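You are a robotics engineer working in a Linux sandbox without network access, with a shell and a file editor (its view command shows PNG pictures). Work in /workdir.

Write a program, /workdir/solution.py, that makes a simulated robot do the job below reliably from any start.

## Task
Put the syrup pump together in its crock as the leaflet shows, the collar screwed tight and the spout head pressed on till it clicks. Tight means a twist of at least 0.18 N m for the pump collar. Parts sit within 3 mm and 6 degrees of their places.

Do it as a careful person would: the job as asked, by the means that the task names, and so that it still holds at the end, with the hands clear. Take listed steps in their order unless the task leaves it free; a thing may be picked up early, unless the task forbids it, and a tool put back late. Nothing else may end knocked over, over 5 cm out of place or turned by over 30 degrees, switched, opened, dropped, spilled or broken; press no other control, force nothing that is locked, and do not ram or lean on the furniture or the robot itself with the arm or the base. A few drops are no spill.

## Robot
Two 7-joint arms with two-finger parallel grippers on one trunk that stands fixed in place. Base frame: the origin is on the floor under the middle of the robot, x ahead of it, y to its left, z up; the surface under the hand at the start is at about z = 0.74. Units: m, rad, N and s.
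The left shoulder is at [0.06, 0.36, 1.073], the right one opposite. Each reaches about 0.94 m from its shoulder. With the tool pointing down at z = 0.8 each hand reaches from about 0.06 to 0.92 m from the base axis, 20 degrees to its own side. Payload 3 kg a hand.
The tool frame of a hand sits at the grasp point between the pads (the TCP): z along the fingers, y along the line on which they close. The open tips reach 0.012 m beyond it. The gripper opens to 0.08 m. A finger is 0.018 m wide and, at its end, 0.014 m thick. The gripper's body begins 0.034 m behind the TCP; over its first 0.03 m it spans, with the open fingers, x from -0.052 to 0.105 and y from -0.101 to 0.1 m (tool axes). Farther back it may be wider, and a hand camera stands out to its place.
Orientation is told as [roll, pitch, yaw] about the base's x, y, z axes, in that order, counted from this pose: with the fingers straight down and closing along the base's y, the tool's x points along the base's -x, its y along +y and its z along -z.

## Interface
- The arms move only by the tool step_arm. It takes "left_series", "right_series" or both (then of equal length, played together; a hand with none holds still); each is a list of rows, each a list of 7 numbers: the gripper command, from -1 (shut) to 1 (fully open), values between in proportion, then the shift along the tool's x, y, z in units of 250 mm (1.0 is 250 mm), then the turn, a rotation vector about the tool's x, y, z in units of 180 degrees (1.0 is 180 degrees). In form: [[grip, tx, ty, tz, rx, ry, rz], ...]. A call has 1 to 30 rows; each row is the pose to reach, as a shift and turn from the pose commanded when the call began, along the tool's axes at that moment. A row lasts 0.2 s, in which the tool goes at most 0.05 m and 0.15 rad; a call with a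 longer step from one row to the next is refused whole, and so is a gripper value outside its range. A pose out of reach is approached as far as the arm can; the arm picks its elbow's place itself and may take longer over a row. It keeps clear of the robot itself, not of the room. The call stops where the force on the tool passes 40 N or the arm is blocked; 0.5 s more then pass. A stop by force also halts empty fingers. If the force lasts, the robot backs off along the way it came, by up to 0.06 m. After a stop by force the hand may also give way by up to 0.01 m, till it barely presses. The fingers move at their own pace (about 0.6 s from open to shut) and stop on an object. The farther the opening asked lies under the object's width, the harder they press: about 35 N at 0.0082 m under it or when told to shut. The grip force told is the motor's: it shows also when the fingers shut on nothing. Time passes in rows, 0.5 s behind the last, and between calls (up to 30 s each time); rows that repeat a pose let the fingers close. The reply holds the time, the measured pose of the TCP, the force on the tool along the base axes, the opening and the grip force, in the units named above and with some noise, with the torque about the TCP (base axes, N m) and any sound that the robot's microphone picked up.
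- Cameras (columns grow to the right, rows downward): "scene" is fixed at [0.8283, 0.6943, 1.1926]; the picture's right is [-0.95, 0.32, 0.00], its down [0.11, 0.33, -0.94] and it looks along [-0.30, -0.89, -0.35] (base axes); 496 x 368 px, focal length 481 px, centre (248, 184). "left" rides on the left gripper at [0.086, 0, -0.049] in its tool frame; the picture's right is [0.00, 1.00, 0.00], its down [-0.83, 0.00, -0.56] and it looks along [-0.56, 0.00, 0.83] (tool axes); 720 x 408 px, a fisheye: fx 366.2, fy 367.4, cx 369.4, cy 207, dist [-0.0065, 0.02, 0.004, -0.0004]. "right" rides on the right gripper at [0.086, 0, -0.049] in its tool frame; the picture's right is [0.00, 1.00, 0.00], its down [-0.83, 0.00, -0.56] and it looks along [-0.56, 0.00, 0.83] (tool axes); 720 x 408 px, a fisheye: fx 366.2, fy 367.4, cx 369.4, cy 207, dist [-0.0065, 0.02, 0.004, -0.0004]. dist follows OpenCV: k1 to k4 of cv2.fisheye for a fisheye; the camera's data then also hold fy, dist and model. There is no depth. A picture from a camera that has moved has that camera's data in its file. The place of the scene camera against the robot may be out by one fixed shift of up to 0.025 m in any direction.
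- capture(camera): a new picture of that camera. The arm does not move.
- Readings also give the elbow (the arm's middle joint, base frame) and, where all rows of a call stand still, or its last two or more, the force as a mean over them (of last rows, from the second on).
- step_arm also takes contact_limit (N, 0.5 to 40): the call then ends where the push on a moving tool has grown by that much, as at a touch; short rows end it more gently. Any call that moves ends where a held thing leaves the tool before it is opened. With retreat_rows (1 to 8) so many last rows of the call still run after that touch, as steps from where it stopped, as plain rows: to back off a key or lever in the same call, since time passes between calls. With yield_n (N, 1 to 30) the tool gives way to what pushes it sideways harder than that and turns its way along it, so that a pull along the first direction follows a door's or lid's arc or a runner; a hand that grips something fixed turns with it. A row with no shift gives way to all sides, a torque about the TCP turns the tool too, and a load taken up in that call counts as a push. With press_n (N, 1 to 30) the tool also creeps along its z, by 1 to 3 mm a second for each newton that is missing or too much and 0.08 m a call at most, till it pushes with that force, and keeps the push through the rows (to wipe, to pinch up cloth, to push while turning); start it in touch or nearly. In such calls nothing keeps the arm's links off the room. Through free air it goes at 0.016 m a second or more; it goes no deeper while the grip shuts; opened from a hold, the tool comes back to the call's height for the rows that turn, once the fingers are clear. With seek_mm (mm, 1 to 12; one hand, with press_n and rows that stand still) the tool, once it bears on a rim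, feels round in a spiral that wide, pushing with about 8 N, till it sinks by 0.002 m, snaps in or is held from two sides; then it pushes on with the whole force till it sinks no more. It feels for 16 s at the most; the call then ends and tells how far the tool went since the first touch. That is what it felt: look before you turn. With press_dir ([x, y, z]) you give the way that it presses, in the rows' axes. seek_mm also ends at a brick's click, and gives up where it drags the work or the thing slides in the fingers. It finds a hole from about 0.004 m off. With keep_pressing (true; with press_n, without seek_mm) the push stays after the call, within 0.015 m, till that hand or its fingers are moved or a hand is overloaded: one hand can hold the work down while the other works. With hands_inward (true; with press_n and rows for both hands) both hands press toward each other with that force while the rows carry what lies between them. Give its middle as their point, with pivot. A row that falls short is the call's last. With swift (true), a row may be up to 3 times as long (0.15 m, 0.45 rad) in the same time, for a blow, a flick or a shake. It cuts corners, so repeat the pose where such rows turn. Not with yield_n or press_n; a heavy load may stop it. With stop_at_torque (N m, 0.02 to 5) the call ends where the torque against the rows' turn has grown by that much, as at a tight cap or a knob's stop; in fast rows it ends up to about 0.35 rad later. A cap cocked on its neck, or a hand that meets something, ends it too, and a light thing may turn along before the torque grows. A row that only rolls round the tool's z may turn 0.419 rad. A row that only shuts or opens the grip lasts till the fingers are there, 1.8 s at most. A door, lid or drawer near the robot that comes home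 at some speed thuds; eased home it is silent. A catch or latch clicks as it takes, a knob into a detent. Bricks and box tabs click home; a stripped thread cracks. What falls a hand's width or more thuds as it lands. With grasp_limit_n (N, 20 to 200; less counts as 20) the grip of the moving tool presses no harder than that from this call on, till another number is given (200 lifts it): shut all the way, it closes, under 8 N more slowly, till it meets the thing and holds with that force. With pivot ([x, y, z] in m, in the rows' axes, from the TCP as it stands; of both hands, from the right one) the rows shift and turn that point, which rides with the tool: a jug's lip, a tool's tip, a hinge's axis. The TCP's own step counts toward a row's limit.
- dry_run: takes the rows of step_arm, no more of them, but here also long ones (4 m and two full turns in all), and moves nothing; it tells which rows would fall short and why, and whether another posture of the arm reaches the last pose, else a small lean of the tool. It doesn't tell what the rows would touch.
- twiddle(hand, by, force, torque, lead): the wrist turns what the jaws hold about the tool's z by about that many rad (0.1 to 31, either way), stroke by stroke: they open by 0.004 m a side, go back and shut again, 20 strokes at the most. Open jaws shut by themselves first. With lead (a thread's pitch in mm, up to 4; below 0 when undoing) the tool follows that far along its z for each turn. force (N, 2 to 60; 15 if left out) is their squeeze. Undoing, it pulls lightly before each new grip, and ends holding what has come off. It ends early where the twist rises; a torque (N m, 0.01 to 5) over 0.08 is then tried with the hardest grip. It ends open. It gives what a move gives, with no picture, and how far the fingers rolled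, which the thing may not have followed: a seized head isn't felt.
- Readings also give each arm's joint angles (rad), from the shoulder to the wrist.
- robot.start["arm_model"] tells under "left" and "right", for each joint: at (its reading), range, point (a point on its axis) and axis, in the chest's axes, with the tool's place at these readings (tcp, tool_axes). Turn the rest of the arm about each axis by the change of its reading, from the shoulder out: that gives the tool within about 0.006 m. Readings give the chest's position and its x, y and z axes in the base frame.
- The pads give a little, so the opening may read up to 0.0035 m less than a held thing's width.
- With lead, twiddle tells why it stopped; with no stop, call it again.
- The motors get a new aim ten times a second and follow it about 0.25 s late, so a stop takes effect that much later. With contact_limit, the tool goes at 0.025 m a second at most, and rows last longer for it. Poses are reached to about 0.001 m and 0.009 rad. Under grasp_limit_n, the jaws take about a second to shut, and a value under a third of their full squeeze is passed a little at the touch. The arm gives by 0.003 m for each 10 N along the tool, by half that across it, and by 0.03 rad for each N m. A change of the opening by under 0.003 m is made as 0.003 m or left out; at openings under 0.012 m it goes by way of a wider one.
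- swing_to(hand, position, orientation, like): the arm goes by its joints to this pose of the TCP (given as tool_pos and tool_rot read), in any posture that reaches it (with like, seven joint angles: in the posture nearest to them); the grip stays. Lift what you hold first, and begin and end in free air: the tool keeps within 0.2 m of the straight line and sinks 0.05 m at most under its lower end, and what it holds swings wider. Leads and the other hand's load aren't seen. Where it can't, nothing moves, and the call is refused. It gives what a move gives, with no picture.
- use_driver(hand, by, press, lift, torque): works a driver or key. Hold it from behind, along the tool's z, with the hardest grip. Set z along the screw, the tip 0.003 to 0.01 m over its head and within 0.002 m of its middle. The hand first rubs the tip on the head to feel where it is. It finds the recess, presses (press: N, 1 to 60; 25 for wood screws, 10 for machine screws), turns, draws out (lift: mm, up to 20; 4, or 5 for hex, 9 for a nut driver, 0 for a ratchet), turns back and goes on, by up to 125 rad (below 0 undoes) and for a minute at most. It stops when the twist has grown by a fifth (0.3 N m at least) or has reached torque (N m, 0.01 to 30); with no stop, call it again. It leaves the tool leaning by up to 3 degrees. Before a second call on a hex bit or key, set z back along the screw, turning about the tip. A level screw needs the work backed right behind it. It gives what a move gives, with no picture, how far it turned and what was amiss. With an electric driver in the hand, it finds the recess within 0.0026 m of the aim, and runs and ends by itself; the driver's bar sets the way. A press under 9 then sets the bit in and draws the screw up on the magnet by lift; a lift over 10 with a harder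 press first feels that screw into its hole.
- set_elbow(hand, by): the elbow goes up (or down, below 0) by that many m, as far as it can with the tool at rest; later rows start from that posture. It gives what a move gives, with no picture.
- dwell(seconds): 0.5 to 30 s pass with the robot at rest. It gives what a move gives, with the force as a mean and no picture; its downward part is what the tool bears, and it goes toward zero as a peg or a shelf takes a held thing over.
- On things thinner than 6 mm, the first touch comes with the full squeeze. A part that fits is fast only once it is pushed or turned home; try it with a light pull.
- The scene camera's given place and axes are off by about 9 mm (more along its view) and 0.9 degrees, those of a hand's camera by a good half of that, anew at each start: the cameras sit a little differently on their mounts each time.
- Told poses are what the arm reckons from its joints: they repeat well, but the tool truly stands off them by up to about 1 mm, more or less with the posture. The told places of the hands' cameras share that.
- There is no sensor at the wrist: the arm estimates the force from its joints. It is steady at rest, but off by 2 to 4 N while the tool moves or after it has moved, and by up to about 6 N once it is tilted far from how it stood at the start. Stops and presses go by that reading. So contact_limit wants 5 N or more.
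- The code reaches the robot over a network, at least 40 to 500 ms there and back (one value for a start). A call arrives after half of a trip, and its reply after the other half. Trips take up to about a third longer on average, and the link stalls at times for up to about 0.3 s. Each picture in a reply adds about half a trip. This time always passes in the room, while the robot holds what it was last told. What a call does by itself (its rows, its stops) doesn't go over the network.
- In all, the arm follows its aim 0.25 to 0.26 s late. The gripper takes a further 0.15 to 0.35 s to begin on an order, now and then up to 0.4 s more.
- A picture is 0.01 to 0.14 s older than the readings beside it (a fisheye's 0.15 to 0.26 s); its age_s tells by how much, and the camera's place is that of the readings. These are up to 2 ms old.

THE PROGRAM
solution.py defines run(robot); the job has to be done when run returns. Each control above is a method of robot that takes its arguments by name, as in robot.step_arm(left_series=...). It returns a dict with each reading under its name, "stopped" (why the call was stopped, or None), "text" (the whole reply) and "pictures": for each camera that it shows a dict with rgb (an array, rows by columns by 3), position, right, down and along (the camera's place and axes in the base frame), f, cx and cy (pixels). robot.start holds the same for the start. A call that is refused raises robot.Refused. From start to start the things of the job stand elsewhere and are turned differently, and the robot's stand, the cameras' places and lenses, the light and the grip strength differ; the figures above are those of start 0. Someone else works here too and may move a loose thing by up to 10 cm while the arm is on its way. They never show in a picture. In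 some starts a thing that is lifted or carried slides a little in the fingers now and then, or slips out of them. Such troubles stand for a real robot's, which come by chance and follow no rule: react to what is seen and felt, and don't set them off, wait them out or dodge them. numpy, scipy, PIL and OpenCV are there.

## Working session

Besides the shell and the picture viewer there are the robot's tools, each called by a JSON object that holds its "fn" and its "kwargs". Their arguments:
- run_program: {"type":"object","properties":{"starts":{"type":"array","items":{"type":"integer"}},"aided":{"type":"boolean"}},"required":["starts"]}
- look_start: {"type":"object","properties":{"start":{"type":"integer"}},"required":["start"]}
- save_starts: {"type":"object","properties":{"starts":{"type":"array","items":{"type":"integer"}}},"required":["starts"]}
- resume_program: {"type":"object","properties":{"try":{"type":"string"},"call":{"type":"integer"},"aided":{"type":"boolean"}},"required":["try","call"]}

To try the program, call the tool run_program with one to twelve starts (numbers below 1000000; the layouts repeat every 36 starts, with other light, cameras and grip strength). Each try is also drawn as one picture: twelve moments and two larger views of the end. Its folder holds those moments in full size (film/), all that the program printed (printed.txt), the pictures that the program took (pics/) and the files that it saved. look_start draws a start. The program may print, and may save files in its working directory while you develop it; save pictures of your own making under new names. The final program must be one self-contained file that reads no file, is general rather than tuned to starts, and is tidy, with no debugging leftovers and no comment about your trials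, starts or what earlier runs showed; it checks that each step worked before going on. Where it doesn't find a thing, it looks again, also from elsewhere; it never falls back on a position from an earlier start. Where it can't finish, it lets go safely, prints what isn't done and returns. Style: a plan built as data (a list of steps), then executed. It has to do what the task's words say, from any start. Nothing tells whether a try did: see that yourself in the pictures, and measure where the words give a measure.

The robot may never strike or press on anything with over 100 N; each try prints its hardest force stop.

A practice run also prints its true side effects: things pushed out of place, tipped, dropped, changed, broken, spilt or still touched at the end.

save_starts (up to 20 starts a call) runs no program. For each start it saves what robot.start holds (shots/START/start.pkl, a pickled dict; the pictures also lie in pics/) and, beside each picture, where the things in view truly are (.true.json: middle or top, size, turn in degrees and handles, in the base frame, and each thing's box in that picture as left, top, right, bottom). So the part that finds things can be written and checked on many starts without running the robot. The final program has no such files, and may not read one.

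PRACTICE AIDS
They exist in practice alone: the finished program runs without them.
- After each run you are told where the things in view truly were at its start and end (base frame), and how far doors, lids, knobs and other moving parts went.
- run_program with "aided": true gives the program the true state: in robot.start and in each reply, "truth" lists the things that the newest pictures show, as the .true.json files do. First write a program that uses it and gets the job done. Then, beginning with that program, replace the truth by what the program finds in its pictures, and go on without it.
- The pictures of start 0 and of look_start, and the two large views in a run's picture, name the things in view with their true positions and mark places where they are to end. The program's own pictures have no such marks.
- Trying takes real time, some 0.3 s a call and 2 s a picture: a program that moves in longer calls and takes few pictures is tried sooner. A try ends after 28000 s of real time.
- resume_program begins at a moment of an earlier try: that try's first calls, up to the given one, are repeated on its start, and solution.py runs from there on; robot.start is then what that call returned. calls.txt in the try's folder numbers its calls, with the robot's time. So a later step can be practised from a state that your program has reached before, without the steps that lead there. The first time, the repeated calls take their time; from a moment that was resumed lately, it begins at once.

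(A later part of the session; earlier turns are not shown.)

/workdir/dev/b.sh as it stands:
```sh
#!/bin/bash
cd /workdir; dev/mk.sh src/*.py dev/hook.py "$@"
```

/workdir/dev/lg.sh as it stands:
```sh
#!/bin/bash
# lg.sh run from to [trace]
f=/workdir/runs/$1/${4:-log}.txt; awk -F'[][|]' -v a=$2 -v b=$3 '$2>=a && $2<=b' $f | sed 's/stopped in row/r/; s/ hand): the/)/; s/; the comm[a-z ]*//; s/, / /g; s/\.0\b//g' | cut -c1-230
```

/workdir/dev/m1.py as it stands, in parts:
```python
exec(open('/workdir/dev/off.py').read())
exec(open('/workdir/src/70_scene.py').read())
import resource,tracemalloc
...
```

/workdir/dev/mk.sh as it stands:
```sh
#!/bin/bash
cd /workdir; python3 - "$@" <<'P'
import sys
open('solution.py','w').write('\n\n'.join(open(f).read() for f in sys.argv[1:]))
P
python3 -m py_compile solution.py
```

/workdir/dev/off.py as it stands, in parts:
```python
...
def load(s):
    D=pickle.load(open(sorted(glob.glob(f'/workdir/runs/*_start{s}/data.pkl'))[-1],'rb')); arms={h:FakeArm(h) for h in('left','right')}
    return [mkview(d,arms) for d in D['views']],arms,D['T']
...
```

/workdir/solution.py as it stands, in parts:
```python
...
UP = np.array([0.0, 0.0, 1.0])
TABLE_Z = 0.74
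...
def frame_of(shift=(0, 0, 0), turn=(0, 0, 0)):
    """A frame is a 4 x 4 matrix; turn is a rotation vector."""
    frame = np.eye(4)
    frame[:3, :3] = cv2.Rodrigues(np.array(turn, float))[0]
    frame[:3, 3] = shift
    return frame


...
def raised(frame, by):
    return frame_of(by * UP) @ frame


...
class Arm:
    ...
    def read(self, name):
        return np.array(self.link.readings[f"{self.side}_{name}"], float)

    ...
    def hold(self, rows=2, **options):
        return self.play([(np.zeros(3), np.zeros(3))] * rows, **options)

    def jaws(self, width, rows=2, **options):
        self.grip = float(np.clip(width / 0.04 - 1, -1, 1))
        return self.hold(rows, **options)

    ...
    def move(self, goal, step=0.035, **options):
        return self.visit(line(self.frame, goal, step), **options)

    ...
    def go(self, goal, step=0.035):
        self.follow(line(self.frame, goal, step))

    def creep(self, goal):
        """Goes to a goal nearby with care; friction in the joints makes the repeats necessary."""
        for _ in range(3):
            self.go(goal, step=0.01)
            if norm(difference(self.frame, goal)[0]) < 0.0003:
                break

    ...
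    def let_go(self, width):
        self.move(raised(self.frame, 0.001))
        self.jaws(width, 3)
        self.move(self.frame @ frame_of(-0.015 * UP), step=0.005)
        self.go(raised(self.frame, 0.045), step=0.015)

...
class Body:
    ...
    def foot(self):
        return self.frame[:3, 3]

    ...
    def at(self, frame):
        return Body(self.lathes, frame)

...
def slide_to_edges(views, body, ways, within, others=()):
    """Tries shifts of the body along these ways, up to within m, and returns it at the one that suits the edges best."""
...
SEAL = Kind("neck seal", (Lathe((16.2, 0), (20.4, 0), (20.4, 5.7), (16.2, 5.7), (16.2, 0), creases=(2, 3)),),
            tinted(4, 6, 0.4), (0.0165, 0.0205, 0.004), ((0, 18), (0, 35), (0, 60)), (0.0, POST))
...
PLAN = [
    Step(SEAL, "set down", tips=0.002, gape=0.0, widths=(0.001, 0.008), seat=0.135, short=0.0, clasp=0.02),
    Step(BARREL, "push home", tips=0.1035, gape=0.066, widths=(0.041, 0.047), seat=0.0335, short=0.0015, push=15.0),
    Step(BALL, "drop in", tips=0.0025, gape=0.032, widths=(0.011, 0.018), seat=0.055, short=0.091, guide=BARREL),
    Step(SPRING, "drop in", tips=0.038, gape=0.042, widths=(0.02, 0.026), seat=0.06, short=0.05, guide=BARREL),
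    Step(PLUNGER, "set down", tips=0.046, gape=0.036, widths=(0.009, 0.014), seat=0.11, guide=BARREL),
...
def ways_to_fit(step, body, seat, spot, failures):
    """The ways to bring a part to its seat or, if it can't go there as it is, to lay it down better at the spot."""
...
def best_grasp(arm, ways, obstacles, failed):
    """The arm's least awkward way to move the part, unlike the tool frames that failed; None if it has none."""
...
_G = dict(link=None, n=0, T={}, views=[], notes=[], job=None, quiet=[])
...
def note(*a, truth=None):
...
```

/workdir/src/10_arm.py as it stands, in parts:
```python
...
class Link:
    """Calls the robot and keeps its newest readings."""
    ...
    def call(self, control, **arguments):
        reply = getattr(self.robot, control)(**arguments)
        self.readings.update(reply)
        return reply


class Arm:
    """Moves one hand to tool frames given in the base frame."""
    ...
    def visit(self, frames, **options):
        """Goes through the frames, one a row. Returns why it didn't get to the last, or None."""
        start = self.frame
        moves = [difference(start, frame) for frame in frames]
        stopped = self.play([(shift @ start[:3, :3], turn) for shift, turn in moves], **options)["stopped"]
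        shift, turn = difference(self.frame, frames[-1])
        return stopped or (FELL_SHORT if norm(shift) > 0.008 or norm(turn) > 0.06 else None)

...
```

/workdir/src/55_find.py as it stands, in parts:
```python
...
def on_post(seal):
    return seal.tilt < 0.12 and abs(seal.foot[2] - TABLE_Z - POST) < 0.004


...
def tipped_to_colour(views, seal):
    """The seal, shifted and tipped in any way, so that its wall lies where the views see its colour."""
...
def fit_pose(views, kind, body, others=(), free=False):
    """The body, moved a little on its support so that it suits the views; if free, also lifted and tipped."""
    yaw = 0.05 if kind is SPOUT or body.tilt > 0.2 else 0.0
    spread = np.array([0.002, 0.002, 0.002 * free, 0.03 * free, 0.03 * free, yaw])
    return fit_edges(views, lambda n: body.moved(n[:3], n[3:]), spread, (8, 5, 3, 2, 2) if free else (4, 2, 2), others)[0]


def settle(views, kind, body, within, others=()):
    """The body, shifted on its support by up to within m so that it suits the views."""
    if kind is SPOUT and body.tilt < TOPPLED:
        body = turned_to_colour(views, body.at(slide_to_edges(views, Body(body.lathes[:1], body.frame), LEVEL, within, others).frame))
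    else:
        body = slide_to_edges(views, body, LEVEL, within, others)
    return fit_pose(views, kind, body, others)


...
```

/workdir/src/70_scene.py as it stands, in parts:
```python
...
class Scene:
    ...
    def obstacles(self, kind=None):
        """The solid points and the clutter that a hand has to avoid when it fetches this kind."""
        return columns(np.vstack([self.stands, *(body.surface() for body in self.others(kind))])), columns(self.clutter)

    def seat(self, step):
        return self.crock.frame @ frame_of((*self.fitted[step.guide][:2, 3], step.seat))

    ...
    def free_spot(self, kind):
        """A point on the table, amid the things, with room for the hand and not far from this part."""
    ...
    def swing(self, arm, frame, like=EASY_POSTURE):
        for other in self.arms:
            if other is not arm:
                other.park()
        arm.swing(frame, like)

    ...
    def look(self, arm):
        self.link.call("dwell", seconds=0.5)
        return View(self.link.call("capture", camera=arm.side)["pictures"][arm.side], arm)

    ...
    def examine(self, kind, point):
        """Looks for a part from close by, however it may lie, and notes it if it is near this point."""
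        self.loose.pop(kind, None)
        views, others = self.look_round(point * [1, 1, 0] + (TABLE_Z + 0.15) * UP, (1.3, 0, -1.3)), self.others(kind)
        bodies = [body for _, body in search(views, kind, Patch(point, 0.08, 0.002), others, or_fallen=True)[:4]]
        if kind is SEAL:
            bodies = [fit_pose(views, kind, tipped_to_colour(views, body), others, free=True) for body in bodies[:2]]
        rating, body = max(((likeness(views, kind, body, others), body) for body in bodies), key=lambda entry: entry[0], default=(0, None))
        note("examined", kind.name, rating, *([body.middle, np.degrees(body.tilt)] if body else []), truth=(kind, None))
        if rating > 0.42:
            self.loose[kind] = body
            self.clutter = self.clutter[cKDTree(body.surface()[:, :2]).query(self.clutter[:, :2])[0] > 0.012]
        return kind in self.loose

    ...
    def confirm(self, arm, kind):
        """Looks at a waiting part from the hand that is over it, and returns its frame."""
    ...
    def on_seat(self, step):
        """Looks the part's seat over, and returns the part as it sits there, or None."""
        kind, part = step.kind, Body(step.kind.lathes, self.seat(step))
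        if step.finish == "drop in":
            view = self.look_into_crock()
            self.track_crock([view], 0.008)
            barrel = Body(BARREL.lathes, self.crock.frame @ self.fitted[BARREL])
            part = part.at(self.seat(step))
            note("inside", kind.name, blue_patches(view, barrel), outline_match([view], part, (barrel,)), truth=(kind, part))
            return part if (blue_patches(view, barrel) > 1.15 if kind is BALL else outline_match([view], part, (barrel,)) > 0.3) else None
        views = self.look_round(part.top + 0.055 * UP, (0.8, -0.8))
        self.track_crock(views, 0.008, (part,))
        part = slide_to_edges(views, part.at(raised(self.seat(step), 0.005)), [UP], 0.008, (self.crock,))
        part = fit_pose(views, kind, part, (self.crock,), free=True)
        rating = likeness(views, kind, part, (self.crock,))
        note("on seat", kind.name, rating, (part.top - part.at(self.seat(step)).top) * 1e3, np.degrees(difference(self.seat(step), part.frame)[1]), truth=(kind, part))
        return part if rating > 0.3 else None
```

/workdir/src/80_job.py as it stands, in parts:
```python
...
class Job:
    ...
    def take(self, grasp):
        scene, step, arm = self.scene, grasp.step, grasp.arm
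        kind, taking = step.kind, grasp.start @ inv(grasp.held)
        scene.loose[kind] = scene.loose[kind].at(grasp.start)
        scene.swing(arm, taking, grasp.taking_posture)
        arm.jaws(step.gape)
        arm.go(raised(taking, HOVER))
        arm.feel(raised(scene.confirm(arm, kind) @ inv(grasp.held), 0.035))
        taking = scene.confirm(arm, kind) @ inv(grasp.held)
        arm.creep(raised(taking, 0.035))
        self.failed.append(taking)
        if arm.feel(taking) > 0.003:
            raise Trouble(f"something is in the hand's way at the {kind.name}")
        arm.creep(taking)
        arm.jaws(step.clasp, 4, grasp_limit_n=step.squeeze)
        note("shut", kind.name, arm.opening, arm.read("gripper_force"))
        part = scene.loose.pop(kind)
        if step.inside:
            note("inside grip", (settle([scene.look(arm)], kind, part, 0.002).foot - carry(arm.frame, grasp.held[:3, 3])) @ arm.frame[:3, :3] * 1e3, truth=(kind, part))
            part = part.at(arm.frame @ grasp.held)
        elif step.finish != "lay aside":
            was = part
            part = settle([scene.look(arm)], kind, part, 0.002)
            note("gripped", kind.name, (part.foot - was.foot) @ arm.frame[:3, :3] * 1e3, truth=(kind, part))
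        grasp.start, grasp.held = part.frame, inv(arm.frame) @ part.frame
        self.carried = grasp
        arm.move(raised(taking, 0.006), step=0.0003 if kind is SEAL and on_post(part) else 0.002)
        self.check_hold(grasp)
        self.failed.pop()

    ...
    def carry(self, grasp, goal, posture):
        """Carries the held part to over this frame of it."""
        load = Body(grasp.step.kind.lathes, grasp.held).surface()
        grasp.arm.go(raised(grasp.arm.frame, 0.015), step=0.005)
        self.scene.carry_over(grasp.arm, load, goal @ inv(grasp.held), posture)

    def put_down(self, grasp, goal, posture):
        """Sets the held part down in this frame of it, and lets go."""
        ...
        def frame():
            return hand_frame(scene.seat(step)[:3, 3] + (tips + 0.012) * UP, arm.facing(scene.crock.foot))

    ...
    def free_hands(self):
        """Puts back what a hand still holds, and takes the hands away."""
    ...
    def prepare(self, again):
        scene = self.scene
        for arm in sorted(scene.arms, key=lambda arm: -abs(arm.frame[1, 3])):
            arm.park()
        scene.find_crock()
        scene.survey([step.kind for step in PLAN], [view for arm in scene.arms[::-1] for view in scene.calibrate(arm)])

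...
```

```bash
cd /workdir; python - <<'E'
import re
def sub(f, a, b):
    s = open(f).read(); assert s.count(a) == 1, (f, a, s.count(a)); open(f, 'w').write(s.replace(a, b))
sub('src/55_find.py', '''def settle(views, kind''', '''def fit_seal(views, seal, others):
    """The seal as it lies near this place, which may be aslant; on the table and on its post it lies level."""
    seal = fit_pose(views, SEAL, tipped_to_colour(views, seal), others, free=True)
    for stand in SEAL.stands:
        if seal.tilt < 0.1 and abs(seal.foot[2] - TABLE_Z - stand) < 0.002:
            return fit_pose(views, SEAL, seal.at(frame_of((*seal.foot[:2], TABLE_Z + stand))), others)
    return seal


def settle(views, kind''')
sub('src/70_scene.py', "bodies = [fit_pose(views, kind, tipped_to_colour(views, body), others, free=True) for body in bodies[:2]]", "bodies = [fit_seal(views, body, others) for body in bodies[:2]]")
sub('src/70_scene.py', '''        part = slide_to_edges(views, part.at(raised(self.seat(step), 0.005)), [UP], 0.008, (self.crock,))
        part = fit_pose(views, kind, part, (self.crock,), free=True)
''', '''        part = part.at(raised(self.seat(step), 0.005))
        part = tipped_to_colour(views, part) if kind is SEAL else slide_to_edges(views, part, [UP], 0.008, (self.crock,))
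        part = fit_pose(views, kind, part, (self.crock,), free=True)
''')
sub('src/80_job.py', '''        if step.inside:
            note("inside grip", (settle([scene.look(arm)], kind, part, 0.002).foot - carry(arm.frame, grasp.held[:3, 3])) @ arm.frame[:3, :3] * 1e3, truth=(kind, part))
            part = part.at(arm.frame @ grasp.held)
        elif step.finish != "lay aside":''', '''        if step.finish != "lay aside":''')
E
cat > dev/x5.py <<'E'
def run(robot):
    J = Job(robot); _G['link'] = J.link; S = J.scene
    try: trials(J, S)
    finally: _pk.dump(dict(views=_G['views'][-60:], mounts={a.side: a.mount for a in S.arms}, notes=_G['notes']), open('views.pkl', 'wb'))
def trials(J, S):
    J.prepare(False)
    T = lambda n='neck seal': _G['T'][n]
    def postxy():
        r = T('valve rest'); return np.array(r['centre'][:2]) + Rotation.from_euler('z', r['yaw'], degrees=True).apply([0.032, 0, 0])[:2]
    off = S.loose[SEAL].foot[:2] - postxy()
    def choose(ways):
        return min(filter(None, [best_grasp(a, w, S.obstacles(SEAL), []) for w in ways for a in S.arms]), key=lambda g: g.cost)
    def st(arm):
        t = T(); return f"w{arm.opening * 1e3:.0f} z{(t['centre'][2] - 0.759) * 1e3:.0f} t{t['tilt']} d{norm(t['centre'][:2] - postxy()) * 1e3:.0f}"
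    for name in VARIANTS:
        width, tips, speed, shift = V[name]
        g = choose(ways_to_fit(PLAN[0], S.loose[SEAL], S.seat(PLAN[0]), S.free_spot(SEAL), 0)); arm = g.arm
        spot = S.free_spot(SEAL); r0 = np.array(T('valve rest')['centre']); y0 = T('valve rest')['yaw']
        taking = g.start @ inv(g.held); S.loose[SEAL] = S.loose[SEAL].at(g.start)
        S.swing(arm, taking, g.taking_posture); arm.jaws(0.058); arm.go(raised(taking, 0.035))
        taking = raised(S.confirm(arm, SEAL) @ inv(g.held), tips / 1e3 - 0.0013)
        arm.creep(raised(taking, 0.01)); arm.creep(taking)
        arm.jaws(width / 1e3, 4, grasp_limit_n=20); s = f'{name}: ' + st(arm)
        stop = arm.move(raised(taking, 0.008 if speed < 3 else 0.02), step=speed / 1e3); arm.hold(2); s += ' | ' + st(arm) + (' STOP' if stop else '')
        if shift:
            arm.move(arm.frame @ frame_of((0, shift / 1e3, 0)), step=0.001); s += ' | ' + st(arm)
            arm.let_go(0.058); s += ' | ' + st(arm)
        elif T()['centre'][2] > 0.763: J.put_down(g, g.end, g.putting_posture); s += ' | ' + st(arm)
        else: arm.let_go(0.058); s += ' | ' + st(arm)
        s += f" rest {norm(T('valve rest')['centre'] - r0) * 1e3:.0f}mm {T('valve rest')['yaw'] - y0:.0f}deg >"
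        for k in range(6):
            if not S.examine(SEAL, np.array(T()['centre'])): s += ' unseen'; print(s); return
            if on_post(S.loose[SEAL]): break
            try:
                g = choose(ways_to_fit(PLAN[0], S.loose[SEAL], S.seat(PLAN[0]), S.free_spot(SEAL), 0))
                s += ' in' if g.step.inside else f" wall{T()['tilt']}"
                J.take(g)
                if g.step.inside: J.put_down(g, frame_of(np.array([*(postxy() + off), 0.7595]) - g.start[:3, 3]) @ g.start, g.taking_posture)
                else: J.put_down(g, g.end, g.putting_posture)
            except Trouble as e: s += f'[{e}]'; J.free_hands()
        print(s); note('RESULT', s)
        if not on_post(S.loose[SEAL]): return
V = dict(A=(0, 1.3, 0.3, 0), B=(24, 1.3, 0.3, 0), C=(34, 1.3, 0.3, 8), D=(31, 1.3, 0.3, 8), E=(0, 1.3, 10, 0), F=(24, 1.3, 10, 0))
VARIANTS = 'CDBFECDBFE'
E
dev/b.sh dev/x5.py; python -c "import ast;ast.parse(open('solution.py').read())"
```

```text
(no output)
```

{"fn": "run_program", "kwargs": {"starts": [11,13,6], "aided": true}}

```text
start 11: the program ran to its end; ended at 547 s after 324 calls; force stops 0; side effects: none; picture: runs/047_start11/film.png
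truly, at the start (base frame, m): neck seal middle [0.552, 0.03, 0.759], turned -120.0 degrees; pump barrel middle [0.744, 0.281, 0.796], turned -80.0 degrees; valve ball middle [0.493, 0.186, 0.748], turned -55.0 degrees; pump spring middle [0.579, 0.251, 0.765], turned 97.0 degrees; pump plunger middle [0.547, -0.06, 0.779], turned -84.0 degrees; portion ring middle [0.452, 0.065, 0.747], turned -145.0 degrees; pump collar middle [0.465, -0.169, 0.752], turned 163.0 degrees; spout head middle [0.53, -0.338, 0.755], turned 81.0 degrees; syrup crock middle [0.65, -0.1, 0.809], turned -90.0 degrees; valve rest middle [0.568, 0.058, 0.75], turned -120.0 degrees; drying block middle [0.67, 0.105, 0.765], turned -90.0 degrees; syrup pump leaflet middle [0.924, -0.182, 0.873], turned -80.0 degrees; teal muesli card middle [0.512, 0.415, 0.771], turned -90.0 degrees; orange granola card middle [0.468, 0.415, 0.771], turned -90.0 degrees; card holder middle [0.49, 0.415, 0.751], turned -90.0 degrees; hopper seal middle [0.608, 0.416, 0.747], turned -90.0 degrees
truly, at the end (base frame, m): neck seal middle [0.574, -0.17, 0.743], turned 31.0 degrees; pump barrel middle [0.744, 0.281, 0.796], turned -80.0 degrees; valve ball middle [0.493, 0.186, 0.748], turned -55.0 degrees; pump spring middle [0.579, 0.251, 0.765], turned 97.0 degrees; pump plunger middle [0.547, -0.061, 0.779], turned -82.0 degrees; portion ring middle [0.452, 0.065, 0.747], turned -145.0 degrees; pump collar middle [0.464, -0.169, 0.752], turned 164.0 degrees; spout head middle [0.53, -0.338, 0.755], turned 81.0 degrees; valve rest middle [0.566, 0.059, 0.75], turned -118.0 degrees; syrup crock middle [0.65, -0.1, 0.809], turned -90.0 degrees; drying block middle [0.67, 0.105, 0.765], turned -90.0 degrees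; teal muesli card middle [0.512, 0.415, 0.771], turned -90.0 degrees; orange granola card middle [0.468, 0.415, 0.771], turned -90.0 degrees; card holder middle [0.49, 0.415, 0.751], turned -90.0 degrees; hopper seal middle [0.608, 0.416, 0.747], turned -90.0 degrees; syrup pump leaflet middle [0.924, -0.182, 0.873], turned -80.0 degrees
C: w39 z0 t0 d1 | w38 z3 t6 d3 STOP | w34 z3 t10 d4 | w58 z-1 t29 d8 rest 1mm 2deg > wall29 in wall41 in unseen

start 13: the program ran to its end; ended at 755 s after 481 calls; force stops 0; side effects: none; picture: runs/047_start13/film.png
truly, at the start (base frame, m): neck seal middle [0.68, 0.051, 0.759], turned -134.0 degrees; pump barrel middle [0.899, 0.033, 0.796], turned -90.0 degrees; valve ball middle [0.771, 0.128, 0.748], turned 147.0 degrees; pump spring middle [0.917, 0.119, 0.765], turned -153.0 degrees; pump plunger middle [0.571, 0.162, 0.779], turned 52.0 degrees; portion ring middle [0.615, 0.092, 0.747], turned -42.0 degrees; pump collar middle [0.488, -0.035, 0.752], turned 154.0 degrees; spout head middle [0.468, -0.134, 0.755], turned -137.0 degrees; syrup pump leaflet middle [0.81, -0.316, 0.873], turned -131.0 degrees; syrup crock middle [0.636, -0.071, 0.809], turned -135.0 degrees; valve rest middle [0.703, 0.074, 0.75], turned -134.0 degrees
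truly, at the end (base frame, m): neck seal middle [0.685, 0.056, 0.759], turned 104.0 degrees; pump barrel middle [0.899, 0.033, 0.796], turned -90.0 degrees; valve ball middle [0.771, 0.128, 0.748], turned 147.0 degrees; pump spring middle [0.917, 0.119, 0.765], turned -153.0 degrees; pump plunger middle [0.571, 0.162, 0.779], turned 52.0 degrees; portion ring middle [0.615, 0.092, 0.747], turned -42.0 degrees; pump collar middle [0.488, -0.035, 0.752], turned 154.0 degrees; spout head middle [0.468, -0.134, 0.755], turned -137.0 degrees; valve rest middle [0.706, 0.072, 0.75], turned -133.0 degrees; syrup crock middle [0.636, -0.071, 0.809], turned -135.0 degrees; drying block middle [0.795, 0.06, 0.765], turned -135.0 degrees; syrup pump leaflet middle [0.81, -0.316, 0.873], turned -131.0 degrees; teal muesli card middle [0.903, 0.391, 0.771], turned -135.0 degrees; card holder middle [0.887, 0.407, 0.751], turned -135.0 degrees; orange granola card middle [0.872, 0.422, 0.771], turned -135.0 degrees
C: w39 z0 t0 d1 | w33 z4 t3 d2 STOP | w36 z3 t8 d3 | w58 z1 t16 d5 rest 4mm 0deg > wall16 in[the neck seal is not where it was] in
D: w39 z0 t0 d0 | w30 z5 t1 d2 STOP | w30 z-1 t30 d10 | w58 z-1 t29 d10 rest 1mm 1deg > wall29[the left arm stopped: stopped in row 8 (left hand): the held thing left the tool; the commanded pose is now the measured one] wall32[something is in the hand's way at the neck seal] wall32[something is in the hand's way at the neck seal] wall32[something is in the hand's way at the neck seal] wall32[something is in the hand's way at the neck seal] wall32[something is in the hand's way at the neck seal]

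start 6: the program ran to its end; ended at 550 s after 345 calls; force stops 0; side effects: none; picture: runs/047_start6/film.png
truly, at the start (base frame, m): neck seal middle [0.536, 0.135, 0.759], turned -127.0 degrees; pump barrel middle [0.739, -0.029, 0.796], turned 139.0 degrees; valve ball middle [0.608, 0.213, 0.748], turned 8.0 degrees; pump spring middle [0.409, -0.109, 0.765], turned -159.0 degrees; pump plunger middle [0.65, 0.137, 0.779], turned -170.0 degrees; portion ring middle [0.608, -0.183, 0.747], turned 168.0 degrees; pump collar middle [0.468, 0.048, 0.752], turned 167.0 degrees; spout head middle [0.457, -0.062, 0.755], turned 61.0 degrees; syrup crock middle [0.601, -0.035, 0.809], turned -135.0 degrees; valve rest middle [0.555, 0.161, 0.75], turned -127.0 degrees; syrup pump leaflet middle [0.875, -0.19, 0.873], turned -135.0 degrees; orange granola card middle [0.837, 0.457, 0.771], turned -135.0 degrees; drying block middle [0.76, 0.095, 0.765], turned -135.0 degrees
truly, at the end (base frame, m): neck seal middle [0.532, -0.113, 0.743], turned 20.0 degrees; pump barrel middle [0.739, -0.029, 0.796], turned 139.0 degrees; valve ball middle [0.608, 0.213, 0.748], turned 8.0 degrees; pump spring middle [0.409, -0.109, 0.765], turned -159.0 degrees; pump plunger middle [0.65, 0.137, 0.779], turned -170.0 degrees; portion ring middle [0.608, -0.183, 0.747], turned 168.0 degrees; pump collar middle [0.468, 0.048, 0.752], turned 167.0 degrees; spout head middle [0.456, -0.062, 0.755], turned 60.0 degrees; syrup crock middle [0.601, -0.035, 0.809], turned -135.0 degrees; valve rest middle [0.554, 0.162, 0.75], turned -128.0 degrees; drying block middle [0.76, 0.095, 0.765], turned -135.0 degrees; syrup pump leaflet middle [0.875,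 -0.19, 0.873], turned -135.0 degrees
C: w40 z0 t0 d1 | w33 z4 t1 d1 STOP | w33 z-1 t30 d9 | w58 z-1 t29 d8 rest 1mm -1deg > wall29 in[something is in the hand's way at the neck seal] in[something is in the hand's way at the neck seal] in[something is in the hand's way at the neck seal] in[something is in the hand's way at the neck seal] in[something is in the hand's way at the neck seal]
```

```bash
cd /workdir; dev/lg.sh 047_start11 110 330 | grep -v "carry\|found" | cut -c1-200; echo; dev/lg.sh 047_start6 185 240 | grep -v "carry\|found"| cut -c1-200
```

```text
[113|149|v25] calibrated left 0.8321 [0.6499 -0.1 0.74]
[113|149|v25] crock 0.7922 [-0 -0.1 0] || T [0.65 -0.1 0.809] tilt 0 yaw -90 z [0.74 0.878] err [-0.1 -0.2 -0] dyaw -180
[113|149|v25] stand 32 0.3785
[113|149|v25] stand 28 0.3774
[120|171|v26] confirm neck seal 0.807 [0.5521 0.0298 0.756] || T [0.552 0.03 0.759] tilt 0 yaw -120 z [0.756 0.762] err [0.1 -0.2 0]
[128|183|v26]   stop step_arm r 15 (right) held thing left the toolNone [0.5519 0.0305 0.7736] [-0.6 0 0.7] 0.0337
[130|185|v26]   stop step_arm r 4 (right) held thing left the toolNone [0.5487 0.0321 0.7736] [-0.7 -0.1 0.6] 0.0338
[131|186|v26] MOVED neck seal [0.549 0.034 0.762] [0.546 0.036 0.758] 29
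[150|219|v29] examined neck seal 0.8947 [0.546 0.0359 0.7577] 28.36 || T [0.546 0.036 0.758] tilt 29 yaw -127 z [0.746 0.771]
[157|237|v30] confirm neck seal 0.8817 [0.5475 0.0348 0.7552] || T [0.546 0.036 0.758] tilt 29 yaw -127 z [0.746 0.771] err [0.4 -0.3 -0.2]
[160|244|v31] confirm neck seal 0.8219 [0.5472 0.0351 0.7552] || T [0.546 0.036 0.758] tilt 29 yaw -127 z [0.746 0.771] err [0.1 -0 -0.2]
[168|256|v31] shut neck seal 0.0034 21.2
[170|259|v31] holds neck seal 0.0034
[193|300|v34] examined neck seal 0.9418 [0.5348 -0.242 0.7428] 0 || T [0.535 -0.242 0.743] tilt 0 yaw -167 z [0.74 0.746]
[199|312|v35] confirm neck seal 0.942 [0.5346 -0.2425 0.74] || T [0.535 -0.242 0.743] tilt 0 yaw -167 z [0.74 0.746] err [-0.4 -0.5 0]
[202|319|v36] confirm neck seal 0.8299 [0.5344 -0.2422 0.74] || T [0.535 -0.242 0.743] tilt 0 yaw -167 z [0.74 0.746] err [-0.6 -0.2 0]
[210|335|v36] shut neck seal 0.0049 0.1
[212|336|v37] gripped neck seal [-1.5 -0.1 0] || T [0.534 -0.242 0.743] tilt 0 yaw -166 z [0.74 0.746] err [0.7 -1.6 0]
[213|338|v37] MOVED neck seal [0.534 -0.242 0.743] [0.535 -0.242 0.749] 1
[214|339|v37] holds neck seal 0.0049
[238|385|v40] examined neck seal 0.8521 [0.5702 0.0257 0.7553] 40.53 || T [0.57 0.025 0.756] tilt 41 yaw -135 z [0.735 0.776]
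[245|401|v41] confirm neck seal 0.8335 [0.5684 0.0262 0.7531] || T [0.57 0.025 0.756] tilt 41 yaw -135 z [0.735 0.776] err [0.2 0.4 -0.6]
[248|408|v42] confirm neck seal 0.7626 [0.5688 0.0263 0.7531] || T [0.57 0.025 0.756] tilt 41 yaw -135 z [0.735 0.776] err [0.6 0.5 -0.6]
[256|420|v42] shut neck seal 0.0065 22
[257|422|v42] MOVED neck seal [0.572 0.024 0.755] [0.572 0.024 0.761] 38
[258|423|v42] holds neck seal 0.0063
[264|436|v42] MOVED neck seal [0.537 -0.245 0.757] [0.53 -0.247 0.743] 0
[281|462|v45] examined neck seal 0.9456 [0.5303 -0.247 0.7428] 0 || T [0.53 -0.247 0.743] tilt 0 yaw -103 z [0.74 0.746]
[287|476|v46] confirm neck seal 0.936 [0.5302 -0.2467 0.74] || T [0.53 -0.247 0.743] tilt 0 yaw -103 z [0.74 0.746] err [0.2 0.3 0]
[290|484|v47] confirm neck seal 0.9116 [0.5301 -0.2471 0.74] || T [0.53 -0.247 0.743] tilt 0 yaw -103 z [0.74 0.746] err [0.1 -0.1 0]
[296|498|v47] shut neck seal 0.0053 0.1
[298|499|v48] gripped neck seal [-0.9 0.4 0] || T [0.53 -0.247 0.743] tilt 0 yaw -104 z [0.74 0.746] err [-0.5 0.7 0]
[299|501|v48] MOVED neck seal [0.53 -0.247 0.743] [0.53 -0.247 0.749] 0
[300|502|v48] holds neck seal 0.0053
[310|523|v48]   stop swing_to None thud [0.3797 -0.4999 1.1201] [0.7 -0.2 -0.6] 0
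[324|547|v51] examined neck seal 0 || T [0.574 -0.17 0.743] tilt 180 yaw 31 z [0.74 0.746]

[187|290|v32]   stop swing_to None thud thud [0.515 -0.1512 1.0999] [1 0.8 -0.9] 0.0203
[195|301|v34] examined neck seal 0.589 [0.5329 -0.1128 0.7428] 0 || T [0.532 -0.113 0.743] tilt 180 yaw 20 z [0.74 0.746]
[201|315|v35] confirm neck seal 0.8826 [0.5327 -0.1126 0.74] || T [0.532 -0.113 0.743] tilt 180 yaw 20 z [0.74 0.746] err [0.7 0.4 0]
[202|321|v35]   stop step_arm r 27 (right) force on the tool changed by as much as was askedNone [0.5332 -0.1122 0.798] [-0.2 -0.9 -0.2] 0
[203|322|v35]   stop step_arm r 2 (right) force on the tool changed by as much as was askedNone [0.5331 -0.1125 0.7977] [1 0.3 -1.2] 0
[205|324|v36] confirm neck seal 0.7952 [0.5325 -0.1127 0.74] || T [0.532 -0.113 0.743] tilt 180 yaw 20 z [0.74 0.746] err [0.5 0.3 0]
[209|328|v36]   stop step_arm r 3 (right) force on the tool changed by as much as was askedNone [0.5334 -0.1112 0.7916] [-2 -2.4 0.9] 0
[228|356|v39] examined neck seal 0.9147 [0.5326 -0.1128 0.7428] 0 || T [0.532 -0.113 0.743] tilt 180 yaw 20 z [0.74 0.746]
[234|369|v40] confirm neck seal 0.8888 [0.5327 -0.1128 0.74] || T [0.532 -0.113 0.743] tilt 180 yaw 20 z [0.74 0.746] err [0.7 0.2 0]
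[235|375|v40]   stop step_arm r 26 (right) force on the tool changed by as much as was askedNone [0.5324 -0.1124 0.7965] [-0.9 -0.8 -0.2] 0
[236|376|v40]   stop step_arm r 3 (right) force on the tool changed by as much as was askedNone [0.5326 -0.1126 0.7955] [0.7 -1 1] 0
[238|378|v41] confirm neck seal 0.7861 [0.5324 -0.1129 0.74] || T [0.532 -0.113 0.743] tilt 180 yaw 20 z [0.74 0.746] err [0.4 0.1 0]
```

```bash
cd /workdir; dev/lg.sh 047_start13 150 340 | grep -v "carry\|found" | cut -c1-200
```

```text
[152|216|v30] confirm neck seal 0.8962 [0.6845 0.0436 0.7568] || T [0.685 0.043 0.76] tilt 16 yaw -143 z [0.75 0.77] err [-0.1 -0.2 -0.3]
[155|223|v31] confirm neck seal 0.8308 [0.6846 0.044 0.7568] || T [0.685 0.043 0.76] tilt 16 yaw -143 z [0.75 0.77] err [-0.1 0.2 -0.3]
[161|233|v31] shut neck seal 0.0046 19.2
[163|236|v31] holds neck seal 0.0046
[169|247|v31] MOVED neck seal [0.513 0.064 0.754] [0.512 0.065 0.743] 0
[186|273|v34] examined neck seal 0.9525 [0.5115 0.0647 0.7428] 0 || T [0.512 0.065 0.743] tilt 0 yaw -110 z [0.74 0.746]
[192|284|v35] confirm neck seal 0.9472 [0.5117 0.0644 0.74] || T [0.512 0.065 0.743] tilt 0 yaw -110 z [0.74 0.746] err [-0.3 -0.6 0]
[193|291|v35] MOVED neck seal [0.512 0.065 0.743] [0.443 0.031 0.743] 0
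[195|292|v36] confirm neck seal -0.01329 [0.5173 0.0685 0.74] || T [0.443 0.031 0.743] tilt 0 yaw -109 z [0.74 0.746] err [74.3 37.5 0]
[214|321|v39] examined neck seal 0.9502 [0.4432 0.0316 0.7428] 0 || T [0.443 0.031 0.743] tilt 0 yaw -109 z [0.74 0.746]
[221|336|v40] confirm neck seal 0.9054 [0.4435 0.0311 0.74] || T [0.443 0.031 0.743] tilt 0 yaw -109 z [0.74 0.746] err [0.5 0.1 0]
[224|344|v41] confirm neck seal 0.811 [0.4432 0.0311 0.74] || T [0.443 0.031 0.743] tilt 0 yaw -109 z [0.74 0.746] err [0.2 0.1 0]
[232|359|v41] shut neck seal 0.0041 0.1
[234|360|v42] gripped neck seal [-0.5 0.1 -0] || T [0.443 0.031 0.743] tilt 0 yaw -108 z [0.74 0.746] err [-0.2 0.4 0]
[235|361|v42] MOVED neck seal [0.443 0.031 0.743] [0.444 0.031 0.749] 0
[236|363|v42] holds neck seal 0.0043
[240|368|v42]   stop step_arm r 3 (right) force on the tool changed by as much as was askedNone [0.6848 0.0472 0.8156] [-0.1 0.6 1.6] 0.0046
[260|401|v45] examined neck seal 0.9278 [0.6839 0.0478 0.7588] 0 || T [0.684 0.048 0.759] tilt 0 yaw -90 z [0.756 0.762]
[260|401|v45] RESULT C: w39 z0 t0 d1 | w33 z4 t3 d2 STOP | w36 z3 t8 d3 | w58 z1 t16 d5 rest 4mm 0deg > wall16 in[the neck seal is not where it was] in
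[266|416|v46] confirm neck seal 0.8245 [0.6848 0.0482 0.756] || T [0.684 0.048 0.759] tilt 0 yaw -90 z [0.756 0.762] err [0.8 0.2 0]
[274|427|v46]   stop step_arm r 12 (left) held thing left the toolNone [0.6849 0.048 0.7727] [1.2 0.9 -1.2] 0.0305
[295|456|v49] examined neck seal 0.8687 [0.6815 0.0574 0.7577] 29.42 || T [0.682 0.058 0.758] tilt 29 yaw -94 z [0.743 0.773]
[301|470|v50] confirm neck seal 0.8528 [0.6826 0.0563 0.7553] || T [0.682 0.058 0.758] tilt 29 yaw -94 z [0.743 0.773] err [0.3 -0.3 -0.1]
[304|478|v51] confirm neck seal 0.7657 [0.6829 0.0565 0.7553] || T [0.682 0.058 0.758] tilt 29 yaw -94 z [0.743 0.773] err [0.6 -0.1 -0.1]
[312|490|v51] shut neck seal 0.0059 19.3
[313|491|v51] MOVED neck seal [0.682 0.059 0.759] [0.681 0.059 0.765] 27
[314|492|v51] holds neck seal 0.0059
[316|496|v51]   stop step_arm r 8 (left) held thing left the toolNone [0.5859 0.0394 0.8928] [0.9 0.1 0.1] 0
[336|524|v54] examined neck seal 0.8724 [0.6848 0.0561 0.759] 30.64 || T [0.685 0.056 0.759] tilt 32 yaw 104 z [0.743 0.775]
```

```bash
cd /workdir; dev/lg.sh 047_start6 160 188 trace | cut -c1-190; echo; dev/lg.sh 047_start11 214 226 trace | cut -c1-190; dev/lg.sh 047_start11 300 310 trace | cut -c1-190
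```

```text
[160|244.2] step_arm 28 contact_limit=6 r [0.5408 0.1334 0.8112] [0 0 1.113] [0.5 -0.7 0] 0.0191 0 Mz 0.12   T [0.527 0.14 0.758] 29 -114
[163|246.5] step_arm 1  r [0.5406 0.1347 0.8107] [0 -0.002 1.122] [0.4 -0.4 -0.5] 0.0191 0.1 Mz 0.07   T [0.527 0.14 0.758] 29 -114
[164|247.4] step_arm 1  r [0.5401 0.1332 0.8103] [0 -0.002 1.122] [0.2 0.1 -0.4] 0.0191 0 Mz 0.06   T [0.527 0.14 0.758] 29 -114
[165|248.2] step_arm 1  r [0.5409 0.1345 0.8117] [0 -0.002 1.122] [-0.3 1.1 0.6] 0.0191 0 Mz 0   T [0.527 0.14 0.758] 29 -114
[166|252.4] step_arm 18 contact_limit=6 r [0.5407 0.1335 0.7752] [0 0.005 1.115] [-0.2 -0.3 -0.4] 0.0191 0 Mz 0   T [0.527 0.14 0.758] 29 -114
[167|253.3] step_arm 1  r [0.5409 0.1337 0.7766] [0 0.003 1.124] [-0.2 0.1 0.5] 0.0191 0.1 Mz -0.08   T [0.527 0.14 0.758] 29 -114
[168|254.2] step_arm 1  r [0.5411 0.1343 0.7752] [0 -0.003 1.124] [-0.1 0 0.6] 0.0191 0.1 Mz 0   T [0.527 0.14 0.758] 29 -114
[169|255] step_arm 1  r [0.5401 0.134 0.776] [0 0.002 1.117] [-0.5 0.4 0.3] 0.0191 0.1 Mz 0.02   T [0.527 0.14 0.758] 29 -114
[170|257.2] step_arm 4 grasp_limit_n=20 r [0.5405 0.1338 0.7764] [0 0.002 1.117] [-0.7 0.3 0.2] 0.0059 21.9 Mz 0   T [0.526 0.141 0.76] 23 -115
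[171|258.5] step_arm 3  r [0.5405 0.134 0.7817] [0 0.002 1.117] [0.4 -0.9 -1.4] 0.0059 21.4 Mz -0.14   T [0.526 0.141 0.765] 23 -115
[172|259.8] step_arm 3  r [0.5405 0.134 0.7815] [0 0.002 1.117] [0.4 -0.8 -1.4] 0.0059 21.5 Mz -0.14   T [0.526 0.141 0.765] 23 -115
[173|261.2] step_arm 4  r [0.5405 0.1338 0.797] [0 0.002 1.117] [0.8 -1.1 -1.2] 0.0059 21.6 Mz -0.17   T [0.525 0.141 0.781] 23 -115
[174|264.7] step_arm 13  r [0.5183 -0.1753 0.9208] [0.005 -0.002 0.106] [1.8 0.5 0.1] 0.0055 20.7 Mz -0.11   T [0.516 -0.158 0.906] 18 -174
[175|266.1] step_arm 4  r [0.5181 -0.1744 0.8116] [-0.002 0.005 0.108] [-0.1 0.6 1] 0.0055 20.2 Mz 0.1   T [0.516 -0.158 0.797] 18 -173
[176|270.8] step_arm 20 contact_limit=6 r [0.5179 -0.175 0.772] [-0.005 0.002 0.117] [-0.2 0.3 0.7] 0.0055 20 Mz 0.07   T [0.516 -0.158 0.757] 18 -173
[177|271.6] step_arm 1  r [0.5176 -0.1748 0.773] [-0.005 0.002 0.117] [0.5 -0.9 -0.1] 0.0055 20.5 Mz 0   T [0.516 -0.158 0.758] 18 -173
[178|273.2] step_arm 3  r [0.5176 -0.1748 0.7729] [-0.005 0.002 0.117] [0.5 -0.8 0] 0.0203 0.1 Mz -0.04   T [0.515 -0.151 0.759] 16 -174
[179|274.4] step_arm 3  r [0.5181 -0.175 0.7878] [-0.005 0 0.117] [1 0.5 0] 0.0203 0 Mz -0.18   T [0.515 -0.151 0.773] 16 -174
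[180|275.9] step_arm 4  r [0.5176 -0.1752 0.8329] [-0.005 0 0.117] [-0.4 0.6 -1.4] 0.0203 0 Mz -0.12   T [0.515 -0.151 0.818] 16 -174
[181|278.2] step_arm 8  r [0.5182 -0.1761 1.1005] [-0.005 0 0.117] [0.6 -1.1 -0.7] 0.0203 0 Mz -0.1   T [0.515 -0.152 1.086] 16 -174
[182|281.9] swing_to 0  r [0.5153 -0.1507 1.0998] [0 0.004 2.234] [-0.4 1.4 0.7] 0.0203 0.1 Mz -0.11   T [0.496 -0.165 1.086] 16 -53
[183|283.7] step_arm 6  r [0.5141 -0.1509 0.8902] [0 -0.005 2.231] [-0.6 0.1 -0.4] 0.0203 0 Mz -0.12   T [0.495 -0.166 0.876] 16 -53
[186|287] step_arm 6  r [0.5139 -0.1506 1.0999] [0 -0.005 2.231] [0.3 -1.3 -0.4] 0.0203 0 Mz -0.07   T [0.495 -0.165 1.085] 15 -53
[187|289.6] swing_to 0  r [0.515 -0.1512 1.0999] [0.005 0 0.932] [1 0.8 -0.9] 0.0203 0.1 Mz -0.06  thud thud T [0.532 -0.113 0.743] 180 20
[188|291.4] step_arm 6  r [0.5158 -0.1509 0.8904] [-0.003 0 0.934] [0.3 -0.6 1.6] 0.0203 0.1 Mz -0.13   T [0.532 -0.113 0.743] 180 20

[214|339.3] step_arm 3  r [0.5347 -0.2419 0.7594] [0.005 0 -1.309] [0.1 0.3 0.3] 0.0049 0.2 Mz -0.11   T [0.535 -0.242 0.749] 1 -166
[215|340.7] step_arm 4  r [0.5342 -0.2419 0.7744] [0.005 0 -1.309] [-0.2 0 0.3] 0.0049 0.1 Mz -0.1   T [0.534 -0.242 0.764] 1 -166
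[216|343] step_arm 8  r [0.3236 -0.1486 0.8345] [-0.007 -0.004 -1.313] [0.2 0.6 -0.2] 0.0049 0 Mz -0.13   T [0.324 -0.149 0.824] 0 -166
[217|345.5] step_arm 9  r [0.5501 0.0329 0.8125] [-0.014 0.002 -1.305] [-0.1 -1 -0.1] 0.0049 0 Mz -0.16   T [0.55 0.033 0.802] 0 -166
[218|350.3] step_arm 20 contact_limit=6 r [0.551 0.0327 0.7738] [-0.002 0.004 -1.311] [0.8 -0.9 0.8] 0.0049 0.1 Mz -0.13   T [0.551 0.033 0.763] 0 -166
[219|351.1] step_arm 1  r [0.5509 0.0327 0.7747] [-0.003 0.004 -1.311] [0.1 -1.5 0.1] 0.0049 0.1 Mz -0.16   T [0.551 0.033 0.764] 0 -166
[220|352.8] step_arm 3  r [0.5509 0.0327 0.7746] [-0.003 0.004 -1.311] [0.2 -1.5 0.1] 0 27.2 Mz -0.16   T [0.552 0.034 0.764] 0 -164
[221|354.2] step_arm 4  r [0.5511 0.0325 0.79] [-0.002 0.004 -1.311] [-0.3 0.1 -0.6] 0 26.6 Mz -0.06   T [0.553 0.034 0.779] 0 -164
[222|355.7] step_arm 4  r [0.5508 0.0327 0.8353] [-0.003 0.004 -1.311] [0.1 -0.4 -0.1] 0 26.7 Mz 0   T [0.57 0.025 0.756] 41 -135
[223|359.2] step_arm 14  r [0.2466 -0.2107 1.0999] [0.002 0.005 -1.309] [0 0 -0.7] 0 26.5 Mz 0.07   T [0.57 0.025 0.756] 41 -135
[224|363.1] swing_to 0  r [0.3801 -0.5005 1.1199] [0.002 -0.005 0.002] [0.2 0 1.2] 0 26.3 Mz -0.05   T [0.57 0.025 0.756] 41 -135
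[225|365.8] swing_to 0  l [0.5706 0.0247 1.0996] [0.002 0 0.22] [-0.3 -1.6 0.6] 0.0801 0 Mz 0.44   T [0.57 0.025 0.756] 41 -135
[226|367.6] step_arm 6  l [0.5694 0.0244 0.8901] [0 0 0.22] [-0.3 -1.7 0] 0.0801 0.1 Mz 0.33   T [0.57 0.025 0.756] 41 -135
[300|502.1] step_arm 3  r [0.53 -0.2472 0.7602] [-0.002 -0.003 1.838] [-0.4 0.4 -0.6] 0.0053 0 Mz -0.34   T [0.53 -0.247 0.749] 0 -103
[301|503.5] step_arm 4  r [0.5303 -0.2472 0.7754] [-0.002 -0.003 1.838] [0.3 0.5 -0.6] 0.0053 0.1 Mz -0.24   T [0.53 -0.247 0.764] 0 -103
[302|507] step_arm 13  r [0.5506 0.0307 0.922] [-0.004 0.002 1.826] [0.2 0.5 -0.7] 0.0053 0.1 Mz 0.11   T [0.55 0.03 0.911] 0 -104
[303|508.4] step_arm 4  r [0.5514 0.0297 0.8139] [-0.004 0 1.827] [0.2 0.1 -1.1] 0.0053 0.1 Mz -0.09   T [0.551 0.03 0.803] 0 -104
[304|513.3] step_arm 21 contact_limit=6 r [0.5517 0.0302 0.7734] [0.002 -0.007 1.827] [0.6 -0.8 -0.3] 0.0053 0.1 Mz -0.03   T [0.551 0.03 0.762] 0 -104
[305|514.1] step_arm 1  r [0.5513 0.0303 0.774] [0.002 -0.007 1.827] [0.6 -0.2 -0.5] 0.0053 0.1 Mz -0.02   T [0.551 0.03 0.763] 0 -104
[306|515.6] step_arm 3  r [0.5512 0.0304 0.7744] [0.002 -0.007 1.833] [0.8 0 -0.4] 0 24.2 Mz -0.01   T [0.549 0.031 0.764] 0 -106
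[307|517.1] step_arm 4  r [0.5511 0.0301 0.7888] [0.002 -0.007 1.833] [0.3 0.6 -1.2] 0 24.3 Mz -0.11   T [0.549 0.03 0.778] 0 -106
[308|518.5] step_arm 4  r [0.5511 0.0302 0.8338] [0.002 -0.007 1.833] [0.4 0.6 -1.5] 0 24.4 Mz -0.07   T [0.549 0.03 0.823] 0 -106
[309|520.9] step_arm 8  r [0.5508 0.0303 1.1008] [0.002 -0.007 1.833] [-0.8 -0.7 -0.5] 0 23.9 Mz -0.02   T [0.544 0.016 0.987] 96 -23
[310|523.4] swing_to 0  r [0.3797 -0.4999 1.1201] [0 -0.002 0.004] [0.7 -0.2 -0.6] 0 24.7 Mz 0.04  thud T [0.574 -0.17 0.743] 180 31
```

```bash
cd /workdir; cat > dev/x6.py <<'E'
def run(robot):
    link = Link(robot); _G['link'] = link
    link.readings['arm_model'] = _pk.load(open('/workdir/shots/11/start.pkl', 'rb'))['arm_model']
    arm = Arm(link, 'right'); arm.grip = 0.058 / 0.04 - 1
    arm.hold(1); rng = np.random.default_rng(1)
    T = lambda: _G['T']['neck seal']
    home = arm.frame
    global note
    note = lambda *a, **k: None
    arm.go(raised(arm.frame, 0.02)); arm.jaws(0, 4)
    for clasp, limit, tips in SETS:
        s = f'{clasp} {limit} {tips}: '
        for k in range(8):
            g = home @ frame_of(turn=np.radians(k * 4.0) * UP); g[:3, 3] = [*T()['centre'][:2], 0.752 + tips / 1e3]
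            arm.creep(raised(g, 0.008)); arm.creep(g)
            arm.jaws(clasp / 1e3, 4, grasp_limit_n=limit); s += f'{arm.opening * 1e3:.1f}'
            arm.move(raised(g, 0.01), step=0.003); arm.hold(10); s += f"/{arm.opening * 1e3:.1f}" + ('' if T()['centre'][2] > 0.75 else 'LOST')
            arm.go(raised(g, 0.001), step=0.003); arm.jaws(0, 3); arm.go(raised(g, 0.012), step=0.005)
            n = 0
            while T()['centre'][2] > 0.746 and n < 4:
                s += f" STUCK{np.round((np.array(T()['centre']) - arm.frame[:3, 3]) @ arm.frame[:3, :3] * 1e3).astype(int).tolist()}"; n += 1
                if n == 1: link.call('capture', camera='right')
                f = arm.frame; arm.visit([f @ frame_of((0, y, 0)) for y in (0.03, -0.02, 0.03, -0.02, 0)]); arm.hold(10)
            s += '  '
            if n == 4: print(s); return
        print(s)
SETS = [(20, 20, 2), (20, 40, 2), (5, 20, 2), (3.5, 20, 2), (20, 20, 3.5)]
E
dev/b.sh dev/x6.py
```

```text
(no output)
```

{"fn": "resume_program", "kwargs": {"try": "041_start11", "call": 142, "aided": true}}

```text
start 11: the program ran to its end; ended at 353 s after 81 calls; force stops 0; side effects: sy seal is still touched; picture: runs/048_start11/film.png
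truly, at the start (base frame, m): neck seal middle [0.552, 0.03, 0.759], turned -120.0 degrees; pump barrel middle [0.744, 0.281, 0.796], turned -80.0 degrees; valve ball middle [0.493, 0.186, 0.748], turned -55.0 degrees; pump spring middle [0.579, 0.251, 0.765], turned 97.0 degrees; pump plunger middle [0.547, -0.06, 0.779], turned -84.0 degrees; portion ring middle [0.452, 0.065, 0.747], turned -145.0 degrees; pump collar middle [0.465, -0.169, 0.752], turned 163.0 degrees; spout head middle [0.53, -0.338, 0.755], turned 81.0 degrees; syrup crock middle [0.65, -0.1, 0.809], turned -90.0 degrees; valve rest middle [0.568, 0.058, 0.75], turned -120.0 degrees; drying block middle [0.67, 0.105, 0.765], turned -90.0 degrees; syrup pump leaflet middle [0.924, -0.182, 0.873], turned -80.0 degrees; teal muesli card middle [0.512, 0.415, 0.771], turned -90.0 degrees; orange granola card middle [0.468, 0.415, 0.771], turned -90.0 degrees; card holder middle [0.49, 0.415, 0.751], turned -90.0 degrees; hopper seal middle [0.608, 0.416, 0.747], turned -90.0 degrees
truly, at the end (base frame, m): neck seal middle [0.536, -0.245, 0.755], turned -105.0 degrees; pump barrel middle [0.744, 0.281, 0.796], turned -80.0 degrees; valve ball middle [0.493, 0.186, 0.748], turned -55.0 degrees; pump spring middle [0.579, 0.251, 0.765], turned 97.0 degrees; pump plunger middle [0.547, -0.06, 0.779], turned -84.0 degrees; portion ring middle [0.452, 0.065, 0.747], turned -145.0 degrees; pump collar middle [0.465, -0.169, 0.752], turned 163.0 degrees; spout head middle [0.53, -0.338, 0.755], turned 81.0 degrees; syrup crock middle [0.65, -0.1, 0.809], turned -90.0 degrees; valve rest middle [0.579, 0.059, 0.75], turned -138.0 degrees; orange granola card middle [0.468, 0.415, 0.771], turned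 -90.0 degrees; teal muesli card middle [0.512, 0.415, 0.771], turned -90.0 degrees; syrup pump leaflet middle [0.924, -0.182, 0.873], turned -80.0 degrees; drying block middle [0.672, 0.105, 0.765], turned -89.0 degrees; wheel knob middle [0.5, 0.528, 0.75], turned -90.0 degrees; card holder middle [0.49, 0.415, 0.751], turned -90.0 degrees
20 20 2: 3.1/3.2  3.2/3.6  4.4/4.8  3.7/3.7  4.9/4.9  3.4/3.6 STUCK[3, -1, 12] STUCK[3, -1, 12] STUCK[2, -1, 12] STUCK[3, -1, 12]
```

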